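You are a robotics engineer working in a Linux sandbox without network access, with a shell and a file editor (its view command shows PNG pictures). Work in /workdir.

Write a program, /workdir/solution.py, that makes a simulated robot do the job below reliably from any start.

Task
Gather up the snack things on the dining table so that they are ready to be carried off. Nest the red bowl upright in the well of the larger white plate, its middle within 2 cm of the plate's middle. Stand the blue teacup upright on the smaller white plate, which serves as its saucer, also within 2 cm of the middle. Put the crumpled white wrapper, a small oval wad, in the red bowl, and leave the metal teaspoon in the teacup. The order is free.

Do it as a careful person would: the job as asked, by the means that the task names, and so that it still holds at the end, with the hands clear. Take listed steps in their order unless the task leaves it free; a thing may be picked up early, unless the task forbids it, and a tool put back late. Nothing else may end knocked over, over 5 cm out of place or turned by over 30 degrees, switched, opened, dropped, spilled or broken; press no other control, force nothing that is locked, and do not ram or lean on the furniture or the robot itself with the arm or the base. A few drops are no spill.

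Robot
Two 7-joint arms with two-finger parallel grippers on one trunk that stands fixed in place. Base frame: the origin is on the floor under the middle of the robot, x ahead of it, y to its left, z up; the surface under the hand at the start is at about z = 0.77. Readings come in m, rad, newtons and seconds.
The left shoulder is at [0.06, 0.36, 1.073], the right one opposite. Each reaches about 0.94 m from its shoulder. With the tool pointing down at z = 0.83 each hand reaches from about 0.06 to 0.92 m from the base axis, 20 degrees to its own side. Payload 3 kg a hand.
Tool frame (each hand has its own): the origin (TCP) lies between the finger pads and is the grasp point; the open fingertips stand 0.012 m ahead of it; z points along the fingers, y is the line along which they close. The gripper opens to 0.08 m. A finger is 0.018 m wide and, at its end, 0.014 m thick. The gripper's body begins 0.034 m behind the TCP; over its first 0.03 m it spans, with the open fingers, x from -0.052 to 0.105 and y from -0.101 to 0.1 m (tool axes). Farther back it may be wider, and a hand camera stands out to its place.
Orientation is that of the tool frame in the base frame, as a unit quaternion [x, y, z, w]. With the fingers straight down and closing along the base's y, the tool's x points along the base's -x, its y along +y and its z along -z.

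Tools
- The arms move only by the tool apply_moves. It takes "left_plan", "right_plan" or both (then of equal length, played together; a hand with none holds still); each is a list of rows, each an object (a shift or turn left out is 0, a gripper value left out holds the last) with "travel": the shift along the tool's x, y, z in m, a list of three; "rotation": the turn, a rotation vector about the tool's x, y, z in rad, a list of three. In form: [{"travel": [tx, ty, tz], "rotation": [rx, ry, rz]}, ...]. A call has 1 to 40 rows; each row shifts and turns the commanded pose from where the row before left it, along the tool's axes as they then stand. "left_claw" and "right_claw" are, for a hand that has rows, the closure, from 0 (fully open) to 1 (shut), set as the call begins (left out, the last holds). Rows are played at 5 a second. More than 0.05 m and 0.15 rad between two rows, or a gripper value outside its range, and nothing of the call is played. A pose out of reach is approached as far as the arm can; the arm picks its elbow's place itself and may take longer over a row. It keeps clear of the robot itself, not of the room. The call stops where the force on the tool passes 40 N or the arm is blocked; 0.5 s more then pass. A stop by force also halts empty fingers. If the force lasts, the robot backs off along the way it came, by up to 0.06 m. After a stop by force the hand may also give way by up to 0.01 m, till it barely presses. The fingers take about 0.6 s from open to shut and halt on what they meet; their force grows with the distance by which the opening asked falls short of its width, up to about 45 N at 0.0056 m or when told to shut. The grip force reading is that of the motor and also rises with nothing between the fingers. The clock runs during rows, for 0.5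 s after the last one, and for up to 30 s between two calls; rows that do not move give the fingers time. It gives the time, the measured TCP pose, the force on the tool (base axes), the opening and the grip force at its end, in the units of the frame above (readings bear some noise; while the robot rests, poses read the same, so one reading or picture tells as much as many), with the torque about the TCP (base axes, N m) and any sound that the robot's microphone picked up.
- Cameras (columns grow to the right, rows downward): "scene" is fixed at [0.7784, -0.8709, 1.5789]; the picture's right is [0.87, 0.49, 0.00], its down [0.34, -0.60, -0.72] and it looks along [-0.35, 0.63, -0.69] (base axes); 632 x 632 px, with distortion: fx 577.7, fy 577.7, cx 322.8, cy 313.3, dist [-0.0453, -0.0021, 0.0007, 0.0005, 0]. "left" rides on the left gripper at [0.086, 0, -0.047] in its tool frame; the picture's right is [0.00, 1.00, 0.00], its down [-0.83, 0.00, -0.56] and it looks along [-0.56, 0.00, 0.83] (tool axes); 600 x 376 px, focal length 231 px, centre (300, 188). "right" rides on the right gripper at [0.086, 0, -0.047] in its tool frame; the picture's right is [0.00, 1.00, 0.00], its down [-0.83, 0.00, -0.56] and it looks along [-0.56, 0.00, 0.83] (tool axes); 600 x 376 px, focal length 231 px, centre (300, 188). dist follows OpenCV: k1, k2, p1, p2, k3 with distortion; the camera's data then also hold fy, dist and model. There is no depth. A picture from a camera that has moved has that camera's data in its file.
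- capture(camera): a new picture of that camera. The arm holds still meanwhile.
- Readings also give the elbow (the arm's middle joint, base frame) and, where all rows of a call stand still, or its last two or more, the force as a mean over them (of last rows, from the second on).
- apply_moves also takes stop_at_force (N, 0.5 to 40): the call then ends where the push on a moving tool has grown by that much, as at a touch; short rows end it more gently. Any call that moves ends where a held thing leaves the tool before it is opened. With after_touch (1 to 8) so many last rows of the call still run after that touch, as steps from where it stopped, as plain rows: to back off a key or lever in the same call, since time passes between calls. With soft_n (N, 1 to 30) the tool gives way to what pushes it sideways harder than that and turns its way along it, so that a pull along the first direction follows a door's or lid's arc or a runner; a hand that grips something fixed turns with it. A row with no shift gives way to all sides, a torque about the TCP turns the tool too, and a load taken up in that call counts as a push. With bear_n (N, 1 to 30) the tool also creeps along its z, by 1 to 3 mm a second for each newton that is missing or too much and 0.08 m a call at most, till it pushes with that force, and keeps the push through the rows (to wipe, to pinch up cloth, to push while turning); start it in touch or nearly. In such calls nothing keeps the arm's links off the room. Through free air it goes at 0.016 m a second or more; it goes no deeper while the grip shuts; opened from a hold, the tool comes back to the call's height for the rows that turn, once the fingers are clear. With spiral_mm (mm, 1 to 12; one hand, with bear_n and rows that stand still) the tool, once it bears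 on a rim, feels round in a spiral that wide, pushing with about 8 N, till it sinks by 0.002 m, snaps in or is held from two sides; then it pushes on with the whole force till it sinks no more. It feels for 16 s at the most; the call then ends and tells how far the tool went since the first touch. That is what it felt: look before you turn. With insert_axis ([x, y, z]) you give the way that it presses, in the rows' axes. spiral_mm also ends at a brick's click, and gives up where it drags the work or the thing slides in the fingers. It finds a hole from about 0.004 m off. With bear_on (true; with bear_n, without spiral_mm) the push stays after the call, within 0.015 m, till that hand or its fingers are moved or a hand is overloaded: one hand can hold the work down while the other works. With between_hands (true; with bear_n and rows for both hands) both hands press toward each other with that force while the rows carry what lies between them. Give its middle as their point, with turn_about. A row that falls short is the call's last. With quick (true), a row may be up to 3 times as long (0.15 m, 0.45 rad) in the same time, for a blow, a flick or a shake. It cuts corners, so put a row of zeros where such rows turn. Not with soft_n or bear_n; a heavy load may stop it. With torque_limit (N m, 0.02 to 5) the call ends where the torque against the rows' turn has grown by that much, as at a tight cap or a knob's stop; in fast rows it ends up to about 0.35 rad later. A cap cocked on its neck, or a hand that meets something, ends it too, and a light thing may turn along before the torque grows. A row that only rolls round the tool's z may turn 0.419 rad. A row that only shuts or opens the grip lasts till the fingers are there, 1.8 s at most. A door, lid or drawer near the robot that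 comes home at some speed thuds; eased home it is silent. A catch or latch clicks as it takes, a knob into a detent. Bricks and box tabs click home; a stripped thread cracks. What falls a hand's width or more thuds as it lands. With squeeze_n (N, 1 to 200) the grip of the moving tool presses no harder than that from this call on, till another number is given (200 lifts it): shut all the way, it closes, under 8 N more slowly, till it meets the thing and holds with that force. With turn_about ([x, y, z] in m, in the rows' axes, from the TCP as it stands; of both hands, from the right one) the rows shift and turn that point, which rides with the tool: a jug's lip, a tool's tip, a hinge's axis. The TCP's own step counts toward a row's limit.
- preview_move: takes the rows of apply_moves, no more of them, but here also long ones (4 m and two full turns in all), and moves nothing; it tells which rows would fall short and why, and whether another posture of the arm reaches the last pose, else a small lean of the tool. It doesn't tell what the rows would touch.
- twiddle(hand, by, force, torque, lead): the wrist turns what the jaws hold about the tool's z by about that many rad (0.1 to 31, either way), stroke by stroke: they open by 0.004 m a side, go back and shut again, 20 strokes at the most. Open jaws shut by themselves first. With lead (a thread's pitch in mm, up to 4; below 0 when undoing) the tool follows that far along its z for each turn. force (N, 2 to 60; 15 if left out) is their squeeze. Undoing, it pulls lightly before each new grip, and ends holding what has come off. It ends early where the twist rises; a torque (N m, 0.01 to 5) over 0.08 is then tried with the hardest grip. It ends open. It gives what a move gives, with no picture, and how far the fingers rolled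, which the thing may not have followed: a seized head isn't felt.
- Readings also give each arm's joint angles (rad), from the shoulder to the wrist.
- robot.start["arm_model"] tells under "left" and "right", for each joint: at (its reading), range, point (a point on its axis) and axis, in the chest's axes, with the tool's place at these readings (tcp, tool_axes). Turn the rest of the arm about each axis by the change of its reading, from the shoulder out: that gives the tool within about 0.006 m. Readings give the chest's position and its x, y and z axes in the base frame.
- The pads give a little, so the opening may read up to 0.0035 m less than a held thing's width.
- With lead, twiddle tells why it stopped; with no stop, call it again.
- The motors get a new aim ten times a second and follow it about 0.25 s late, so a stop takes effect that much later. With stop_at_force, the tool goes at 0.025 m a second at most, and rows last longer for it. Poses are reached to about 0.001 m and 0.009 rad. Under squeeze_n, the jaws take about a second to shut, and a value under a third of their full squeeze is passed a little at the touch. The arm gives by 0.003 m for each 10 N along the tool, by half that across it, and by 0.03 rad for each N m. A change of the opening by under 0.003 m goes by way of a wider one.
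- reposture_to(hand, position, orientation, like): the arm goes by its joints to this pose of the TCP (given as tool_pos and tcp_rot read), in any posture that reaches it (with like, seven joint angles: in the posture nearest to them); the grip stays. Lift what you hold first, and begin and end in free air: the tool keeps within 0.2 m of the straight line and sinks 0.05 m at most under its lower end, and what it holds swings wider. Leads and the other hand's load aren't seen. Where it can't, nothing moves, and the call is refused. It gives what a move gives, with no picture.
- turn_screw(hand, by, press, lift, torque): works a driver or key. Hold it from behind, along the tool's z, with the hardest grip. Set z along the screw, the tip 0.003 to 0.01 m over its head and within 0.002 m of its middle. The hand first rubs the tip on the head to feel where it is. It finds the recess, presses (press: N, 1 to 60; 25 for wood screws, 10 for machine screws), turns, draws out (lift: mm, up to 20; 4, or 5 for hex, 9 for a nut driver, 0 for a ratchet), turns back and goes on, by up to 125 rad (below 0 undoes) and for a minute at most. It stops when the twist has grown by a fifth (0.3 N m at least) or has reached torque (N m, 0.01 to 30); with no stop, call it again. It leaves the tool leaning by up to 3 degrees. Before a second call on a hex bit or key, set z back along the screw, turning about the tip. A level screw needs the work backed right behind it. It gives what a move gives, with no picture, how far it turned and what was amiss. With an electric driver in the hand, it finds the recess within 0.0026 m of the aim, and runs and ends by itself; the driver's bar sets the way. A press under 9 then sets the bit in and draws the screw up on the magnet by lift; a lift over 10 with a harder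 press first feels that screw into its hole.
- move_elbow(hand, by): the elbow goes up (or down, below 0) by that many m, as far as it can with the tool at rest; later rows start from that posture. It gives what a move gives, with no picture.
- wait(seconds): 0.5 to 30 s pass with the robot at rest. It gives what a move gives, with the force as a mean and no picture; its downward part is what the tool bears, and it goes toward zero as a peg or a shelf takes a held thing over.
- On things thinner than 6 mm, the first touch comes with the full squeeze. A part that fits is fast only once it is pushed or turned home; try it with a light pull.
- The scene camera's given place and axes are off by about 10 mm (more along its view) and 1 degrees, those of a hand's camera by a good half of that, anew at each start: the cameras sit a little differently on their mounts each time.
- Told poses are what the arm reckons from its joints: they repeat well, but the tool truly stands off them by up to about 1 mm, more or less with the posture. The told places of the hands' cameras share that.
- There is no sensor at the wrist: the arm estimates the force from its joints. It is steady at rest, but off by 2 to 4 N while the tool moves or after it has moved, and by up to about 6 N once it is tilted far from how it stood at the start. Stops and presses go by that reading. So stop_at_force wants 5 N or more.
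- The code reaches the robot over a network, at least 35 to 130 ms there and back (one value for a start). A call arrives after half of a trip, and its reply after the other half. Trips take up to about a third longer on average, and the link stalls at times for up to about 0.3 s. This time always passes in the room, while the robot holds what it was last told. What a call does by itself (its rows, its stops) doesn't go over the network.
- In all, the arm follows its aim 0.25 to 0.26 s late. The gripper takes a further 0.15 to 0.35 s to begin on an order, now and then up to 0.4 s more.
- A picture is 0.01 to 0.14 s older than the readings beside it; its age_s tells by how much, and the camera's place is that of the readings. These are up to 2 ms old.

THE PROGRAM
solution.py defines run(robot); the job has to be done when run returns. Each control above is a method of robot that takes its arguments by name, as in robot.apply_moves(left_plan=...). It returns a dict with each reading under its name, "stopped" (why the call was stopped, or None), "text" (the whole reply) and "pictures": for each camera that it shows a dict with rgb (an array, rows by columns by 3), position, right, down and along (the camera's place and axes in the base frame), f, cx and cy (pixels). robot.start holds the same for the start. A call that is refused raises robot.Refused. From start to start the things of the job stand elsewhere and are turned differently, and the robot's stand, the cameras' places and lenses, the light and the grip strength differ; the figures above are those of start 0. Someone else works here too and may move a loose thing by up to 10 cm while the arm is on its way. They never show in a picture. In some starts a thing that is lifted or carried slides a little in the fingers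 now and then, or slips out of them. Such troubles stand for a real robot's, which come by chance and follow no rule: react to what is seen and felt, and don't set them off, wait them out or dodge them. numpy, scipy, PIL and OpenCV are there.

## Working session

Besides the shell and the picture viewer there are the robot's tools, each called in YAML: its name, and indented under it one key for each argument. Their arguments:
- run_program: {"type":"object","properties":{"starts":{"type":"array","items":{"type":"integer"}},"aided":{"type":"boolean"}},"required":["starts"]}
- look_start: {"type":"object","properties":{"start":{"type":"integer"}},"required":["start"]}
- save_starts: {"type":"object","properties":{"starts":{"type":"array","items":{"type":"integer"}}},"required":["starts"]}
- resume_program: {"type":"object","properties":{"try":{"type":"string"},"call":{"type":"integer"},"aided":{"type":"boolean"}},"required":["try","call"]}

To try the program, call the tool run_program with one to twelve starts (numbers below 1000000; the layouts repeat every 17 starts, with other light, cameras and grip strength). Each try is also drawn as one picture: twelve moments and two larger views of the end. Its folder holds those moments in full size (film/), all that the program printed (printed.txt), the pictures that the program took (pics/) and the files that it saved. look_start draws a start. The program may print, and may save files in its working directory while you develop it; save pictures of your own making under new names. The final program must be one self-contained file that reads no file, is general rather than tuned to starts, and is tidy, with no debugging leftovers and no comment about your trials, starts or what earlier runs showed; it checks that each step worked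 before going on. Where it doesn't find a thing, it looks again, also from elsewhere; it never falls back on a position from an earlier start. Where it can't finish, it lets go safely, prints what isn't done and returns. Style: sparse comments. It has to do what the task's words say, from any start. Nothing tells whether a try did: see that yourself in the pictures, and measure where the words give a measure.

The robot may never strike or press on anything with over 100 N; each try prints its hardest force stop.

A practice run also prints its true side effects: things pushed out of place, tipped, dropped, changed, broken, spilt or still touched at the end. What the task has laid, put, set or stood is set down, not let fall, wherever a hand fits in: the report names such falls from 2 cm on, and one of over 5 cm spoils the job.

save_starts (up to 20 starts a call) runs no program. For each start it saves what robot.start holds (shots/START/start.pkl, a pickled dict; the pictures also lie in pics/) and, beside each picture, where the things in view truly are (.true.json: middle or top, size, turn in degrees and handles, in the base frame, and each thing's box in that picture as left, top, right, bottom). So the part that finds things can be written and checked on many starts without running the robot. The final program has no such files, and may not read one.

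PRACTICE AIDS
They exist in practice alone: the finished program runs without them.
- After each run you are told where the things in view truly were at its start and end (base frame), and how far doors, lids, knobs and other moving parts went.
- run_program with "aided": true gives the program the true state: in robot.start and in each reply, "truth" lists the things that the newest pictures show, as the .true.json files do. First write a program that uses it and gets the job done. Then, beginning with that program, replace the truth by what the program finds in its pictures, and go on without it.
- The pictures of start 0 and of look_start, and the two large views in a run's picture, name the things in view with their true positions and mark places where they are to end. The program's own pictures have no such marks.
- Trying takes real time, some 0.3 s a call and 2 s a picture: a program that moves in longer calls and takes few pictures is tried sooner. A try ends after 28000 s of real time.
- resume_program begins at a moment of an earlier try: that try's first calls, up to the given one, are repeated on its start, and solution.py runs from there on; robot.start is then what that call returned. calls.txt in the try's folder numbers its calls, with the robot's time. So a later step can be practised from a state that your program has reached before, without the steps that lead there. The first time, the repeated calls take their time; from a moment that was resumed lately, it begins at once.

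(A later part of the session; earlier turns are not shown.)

```bash
cd /workdir && grep -n -H "MOVED\|SETBACK" runs/00[4-8]*/printed.txt | sed 's/runs\///; s/printed.txt//' | cut -c1-150 | head -30; echo; grep -n -B7 -A3 "MOVED plate" runs/004_start*/printed.txt | sed 's/runs\///; s/printed.txt//' | cut -c1-200 | head -30; grep -h -B6 "RESULT bowl" runs/009_start9/printed.txt | cut -c1-200
```

```text
004_start0/:44:   MOVED bowl [ 0.411 -0.102  0.775] [ 0.398 -0.03   0.774] -15.0 1
004_start0/:45:   MOVED plate [ 0.411 -0.105  0.77 ] [ 0.403 -0.073  0.77 ] -166.0 0
004_start0/:47:   MOVED bowl [ 0.398 -0.03   0.774] [0.396 0.043 0.774] -23.0 1
004_start0/:48:   MOVED plate [ 0.403 -0.073  0.77 ] [0.395 0.    0.77 ] -174.0 0
004_start0/:51:SETBACK wrapper the move was stopped: stopped in row 5 (right hand): the held thing left the tool; the commanded pose is now the measur
004_start0/:52:   MOVED bowl [0.396 0.043 0.774] [ 0.398  0.379 -0.002] 27.0 167
004_start0/:53:   MOVED plate [0.395 0.    0.77 ] [ 0.428  0.057 -0.03 ] 159.0 25
004_start0/:55:   MOVED bowl [ 0.398  0.379 -0.002] [ 0.42   0.365 -0.007] 39.0 166
004_start0/:56:   MOVED plate [ 0.428  0.057 -0.03 ] [ 0.43   0.038 -0.004] 157.0 2
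004_start0/:57:   MOVED wrapper [ 0.538 -0.372  0.77 ] [ 0.426  0.309 -0.007] 77.0 176
004_start0/:59:SETBACK wrapper the arm fell short of its goal
004_start0/:62:SETBACK wrapper the arm fell short of its goal
004_start3/:9:SETBACK cup the arm fell short of its goal
004_start3/:12:SETBACK cup the arm fell short of its goal
004_start3/:15:SETBACK cup the arm fell short of its goal
004_start3/:30:   MOVED bowl [0.451 0.008 0.777] [0.447 0.013 0.775] 10.0 0
004_start3/:33:SETBACK wrapper no clear way to take the wrapper
004_start3/:36:SETBACK wrapper no clear way to take the wrapper
004_start3/:39:SETBACK wrapper no clear way to take the wrapper

004_start0/-38-56 84.8 wrapper 11 {'stop_at_force': 7.0} [0.5397, -0.3705, 0.7855] w 0.0798 0.0 F [-0.2, -0.9, 2.5] [0.538, -0.372, 0.785] -4.0 0  
004_start0/-39-57 86.5 wrapper 6 {'right_claw': 1.0} [0.54, -0.3726, 0.7961] w 0.0362 8.4 F [-0.3, -0.2, 5.7] [0.538, -0.373, 0.789] -7.0 13 stopped in row 1 (right hand): the force on the tool passed
004_start0/-40-    ["right joints allow a turn about the tool's z of: [2.967, -4.538]", 'stops so far: 1, the hardest at 40 N', 'stopped in row 1 (right hand): the force on the tool passed its limit a
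004_start0/-41-58 88.4 wrapper 6 {} [0.5362, -0.372, 0.8227] w 0.0189 40.1 F [-2.2, -1.7, 0.9] [0.535, -0.377, 0.801] -10.0 60  
004_start0/-42-   grasp [  0.      0.      0.016   0.    -10.      0.   ] [  0.536  -0.372   0.823  -4.253 -10.454  -0.071]
004_start0/-43-61 93.0 wrapper 17 {} [0.4105, -0.1023, 0.8653] w 0.0186 38.0 F [-1.3, -3.5, 0.3] [0.409, -0.107, 0.843] -6.0 64  
004_start0/-44-   MOVED bowl [ 0.411 -0.102  0.775] [ 0.398 -0.03   0.774] -15.0 1
004_start0/:45:   MOVED plate [ 0.411 -0.105  0.77 ] [ 0.403 -0.073  0.77 ] -166.0 0
004_start0/-46-64 95.1 wrapper 5 {} [0.3979, -0.0293, 0.8642] w 0.0186 38.2 F [1.5, -2.4, 0.5] [0.396, -0.034, 0.842] -6.0 64  
004_start0/-47-   MOVED bowl [ 0.398 -0.03   0.774] [0.396 0.043 0.774] -23.0 1
004_start0/:48:   MOVED plate [ 0.403 -0.073  0.77 ] [0.395 0.    0.77 ] -174.0 0
004_start0/-49-67 97.3 wrapper 5 {} [0.3955, 0.0435, 0.8633] w 0.0 34.2 F [-0.3, 1.8, 1.5] [0.405, 0.312, 0.024] 64.0 151 stopped in row 5 (right hand): the held thing left the tool; the commanded pos
004_start0/-50-    ["right joints allow a turn about the tool's z of: [1.92, -4.712]", 'heard: thud, thud, thud', 'stops so far: 1, the hardest at 40 N', 'stopped in row 5 (right hand): the held thing
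004_start0/-51-SETBACK wrapper the move was stopped: stopped in row 5 (right hand): the held thing left the tool; the commanded pose is now the measured one
004_start0/-52-   MOVED bowl [0.396 0.043 0.774] [ 0.398  0.379 -0.002] 27.0 167
004_start0/:53:   MOVED plate [0.395 0.    0.77 ] [ 0.428  0.057 -0.03 ] 159.0 25
004_start0/-54-69 99.1 wrapper 5 {} [0.3867, 0.0435, 0.993] w 0.0 33.8 F [0.2, 0.2, 0.5] [0.426, 0.309, 0.013] 77.0 176  
004_start0/-55-   MOVED bowl [ 0.398  0.379 -0.002] [ 0.42   0.365 -0.007] 39.0 166
004_start0/:56:   MOVED plate [ 0.428  0.057 -0.03 ] [ 0.43   0.038 -0.004] 157.0 2
004_start0/-57-   MOVED wrapper [ 0.538 -0.372  0.77 ] [ 0.426  0.309 -0.007] 77.0 176
004_start0/-58-71 101.0 wrapper 27 {'right_claw': 0.0} [0.4099, 0.2097, 1.0335] w 0.08 0.1 F [0.0, 0.2, -2.1] [0.426, 0.309, 0.013] 77.0 176  
004_start0/-59-SETBACK wrapper the arm fell short of its goal
46 59.8 bowl 15  [0.4029, -0.0764, 0.8618] w 0.0038 35.1 F [0.0, 0.2, -1.8] [0.449, -0.041, 0.843] 11.0 4 rel[-8, -51, 33]  
48 62.7 bowl 10 force=6.00 [0.4026, -0.0751, 0.8269] w 0.0038 34.7 F [-0.7, -0.6, 0.2] [0.449, -0.04, 0.808] 11.0 4 rel[-7, -51, 33] stopped in row 10 (right hand): the force on the tool changed by as
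49 64.3 bowl 3 eze_n=200.00 _claw=0.70 [0.403, -0.0755, 0.8269] w 0.0238 0.0 F [0.0, -0.4, 0.3] [0.45, -0.04, 0.806] 11.0 0 rel[-7, -51, 35]  
50 66.0 bowl 6  [0.3899, -0.0836, 0.8843] w 0.0238 0.2 F [-0.6, -0.8, -0.3] [0.45, -0.04, 0.806] 11.0 0   
52 67.9 bowl 6 _claw=0.00 [0.4356, -0.0123, 0.9821] w 0.0798 0.0 F [-0.7, -1.2, 0.0] [0.45, -0.04, 0.806] 11.0 0   
   MOVED bowl [ 0.455 -0.045  0.777] [ 0.45  -0.04   0.775] 11.0 0
RESULT bowl {'name': 'stoneware bowl', 'centre': [0.45, -0.04, 0.806], 'size': [0.132, 0.126, 0.063], 'yaw': 11.0, 'tilt': 0, 'foot_top_z': [0.775, 0.838]} 0.0078
```

```bash
cd /workdir && for i in 1 2 4 5 6 7 8 9 10 11 14 15; do echo "start $i: $(grep -c 'left the tool' runs/009_start$i/printed.txt) slips"; for n in cup bowl wrapper spoon; do echo "   $n $(grep " $n " runs/009_start$i/printed.txt | awk '{ if (match($0,/w 0\.[0-9]+ [0-9.]+/)) {split(substr($0,RSTART,RLENGTH),a," "); if (a[3]>3 && match($0,/rel\[[^]]*\]/)) printf "%s ", substr($0,RSTART+3,RLENGTH-3)}; if ($0 ~ /left the tool/) printf "SLIP " }' | tr -d ' ' | cut -c1-150)"; done; done 2>/dev/null | grep -v "^   [a-z]* $" | cut -c1-140
```

```text
start 1: 0 slips
   cup [-6,28,21][-6,26,22][-6,27,22][-6,27,21]
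   bowl [-4,-53,34][-5,-53,33][-4,-53,33][-4,-54,33]
   wrapper [0,0,-2][0,-1,-2][0,-1,-2][0,-1,-2]
   spoon [-26,0,13][-26,0,13][-26,0,12][-26,0,12]
start 2: 1 slips
   cup [-7,27,21][-7,26,22][-7,26,22][-7,25,22]
   bowl [-7,-51,33][-7,-51,33][-7,-51,33][-7,-51,33]
   wrapper SLIP
   spoon [25,0,16][24,1,15][24,1,16][24,1,16]
start 4: 0 slips
start 5: 2 slips
   cup [-6,27,21][-6,27,23][-8,29,23][-8,28,22]
   bowl [-4,-53,34][-3,-53,34][-3,-54,33][-3,-53,34]
   wrapper [-9,0,3][-9,0,4][-8,0,3][-7,0,3]
   spoon [22,0,20][22,0,20]SLIPSLIP[22,0,19][22,0,18][22,0,19][22,-1,19]
start 6: 0 slips
start 7: 2 slips
   cup [-12,37,24][-12,36,24][-11,37,24][-12,36,24]
   bowl [0,-54,33][1,-54,34][0,-53,38][1,-53,38]
   wrapper [1,-1,-1][1,0,-1][2,1,-1][1,0,-1]
   spoon [25,-1,15][16,-1,41][17,-1,41]SLIPSLIP[24,0,15][25,0,15][23,-1,16][23,-1,16]
start 8: 0 slips
   cup [-11,43,24][-10,43,25][-11,43,25][-10,43,25]
   bowl [6,-52,32][7,-52,32][6,-52,32][7,-52,32]
   wrapper [-10,0,0][-11,1,1][-10,0,1][-10,0,1][-10,0,1]
   spoon [-34,0,-3][-34,0,-3][-35,-1,-3][-34,0,-4]
start 9: 0 slips
   cup [-6,27,21][-7,26,22][-5,26,27][-5,26,27]
   bowl [-5,-52,33][-5,-51,32][-8,-51,33][-7,-51,33]
   wrapper [1,0,-2][0,0,-1][0,-1,-1][0,0,-1]
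   spoon [-26,0,13][-26,0,13][-28,0,13][-28,1,13]
start 10: 0 slips
   cup [-12,37,23][-12,36,23][-12,36,23][-11,37,23]
   bowl [0,-53,32][1,-53,33][0,-53,33][0,-54,33]
   wrapper [-1,0,-2][0,0,-2][0,0,-2][0,0,-2][0,0,-2]
   spoon [-26,0,12][-26,0,12][-26,0,12][-25,0,13]
start 11: 2 slips
   cup [-6,27,21][-7,27,21][-7,26,22][-7,27,22]
   bowl [-5,-52,33][-6,-53,32][-5,-52,32][-5,-52,31]
   wrapper [1,1,-2][2,1,-2][1,0,-2][1,0,-2]
   spoon [-27,0,12][-26,0,13]SLIPSLIP[-26,0,12][-25,0,12][-25,-1,12][-25,0,12]
start 14: 0 slips
   cup [-11,43,24][-10,42,25][-10,43,25][-10,42,25]
   bowl [12,16,15][12,17,43]
   wrapper [-1,0,-1][-1,0,-1][-1,0,-2][-1,-1,-2][-1,0,-2]
   spoon [-33,0,2][-33,1,2][-32,0,2][-33,0,2]
start 15: 0 slips
   cup [-6,27,21][-6,27,22][-6,26,22][-6,27,21]
   bowl [2,-52,32][3,-52,32][2,-53,32][2,-52,32]
   wrapper [9,0,1][9,-1,1][9,0,1][9,-1,1]
   spoon [-30,0,6][-30,0,7][-30,0,7][-30,0,6]
```

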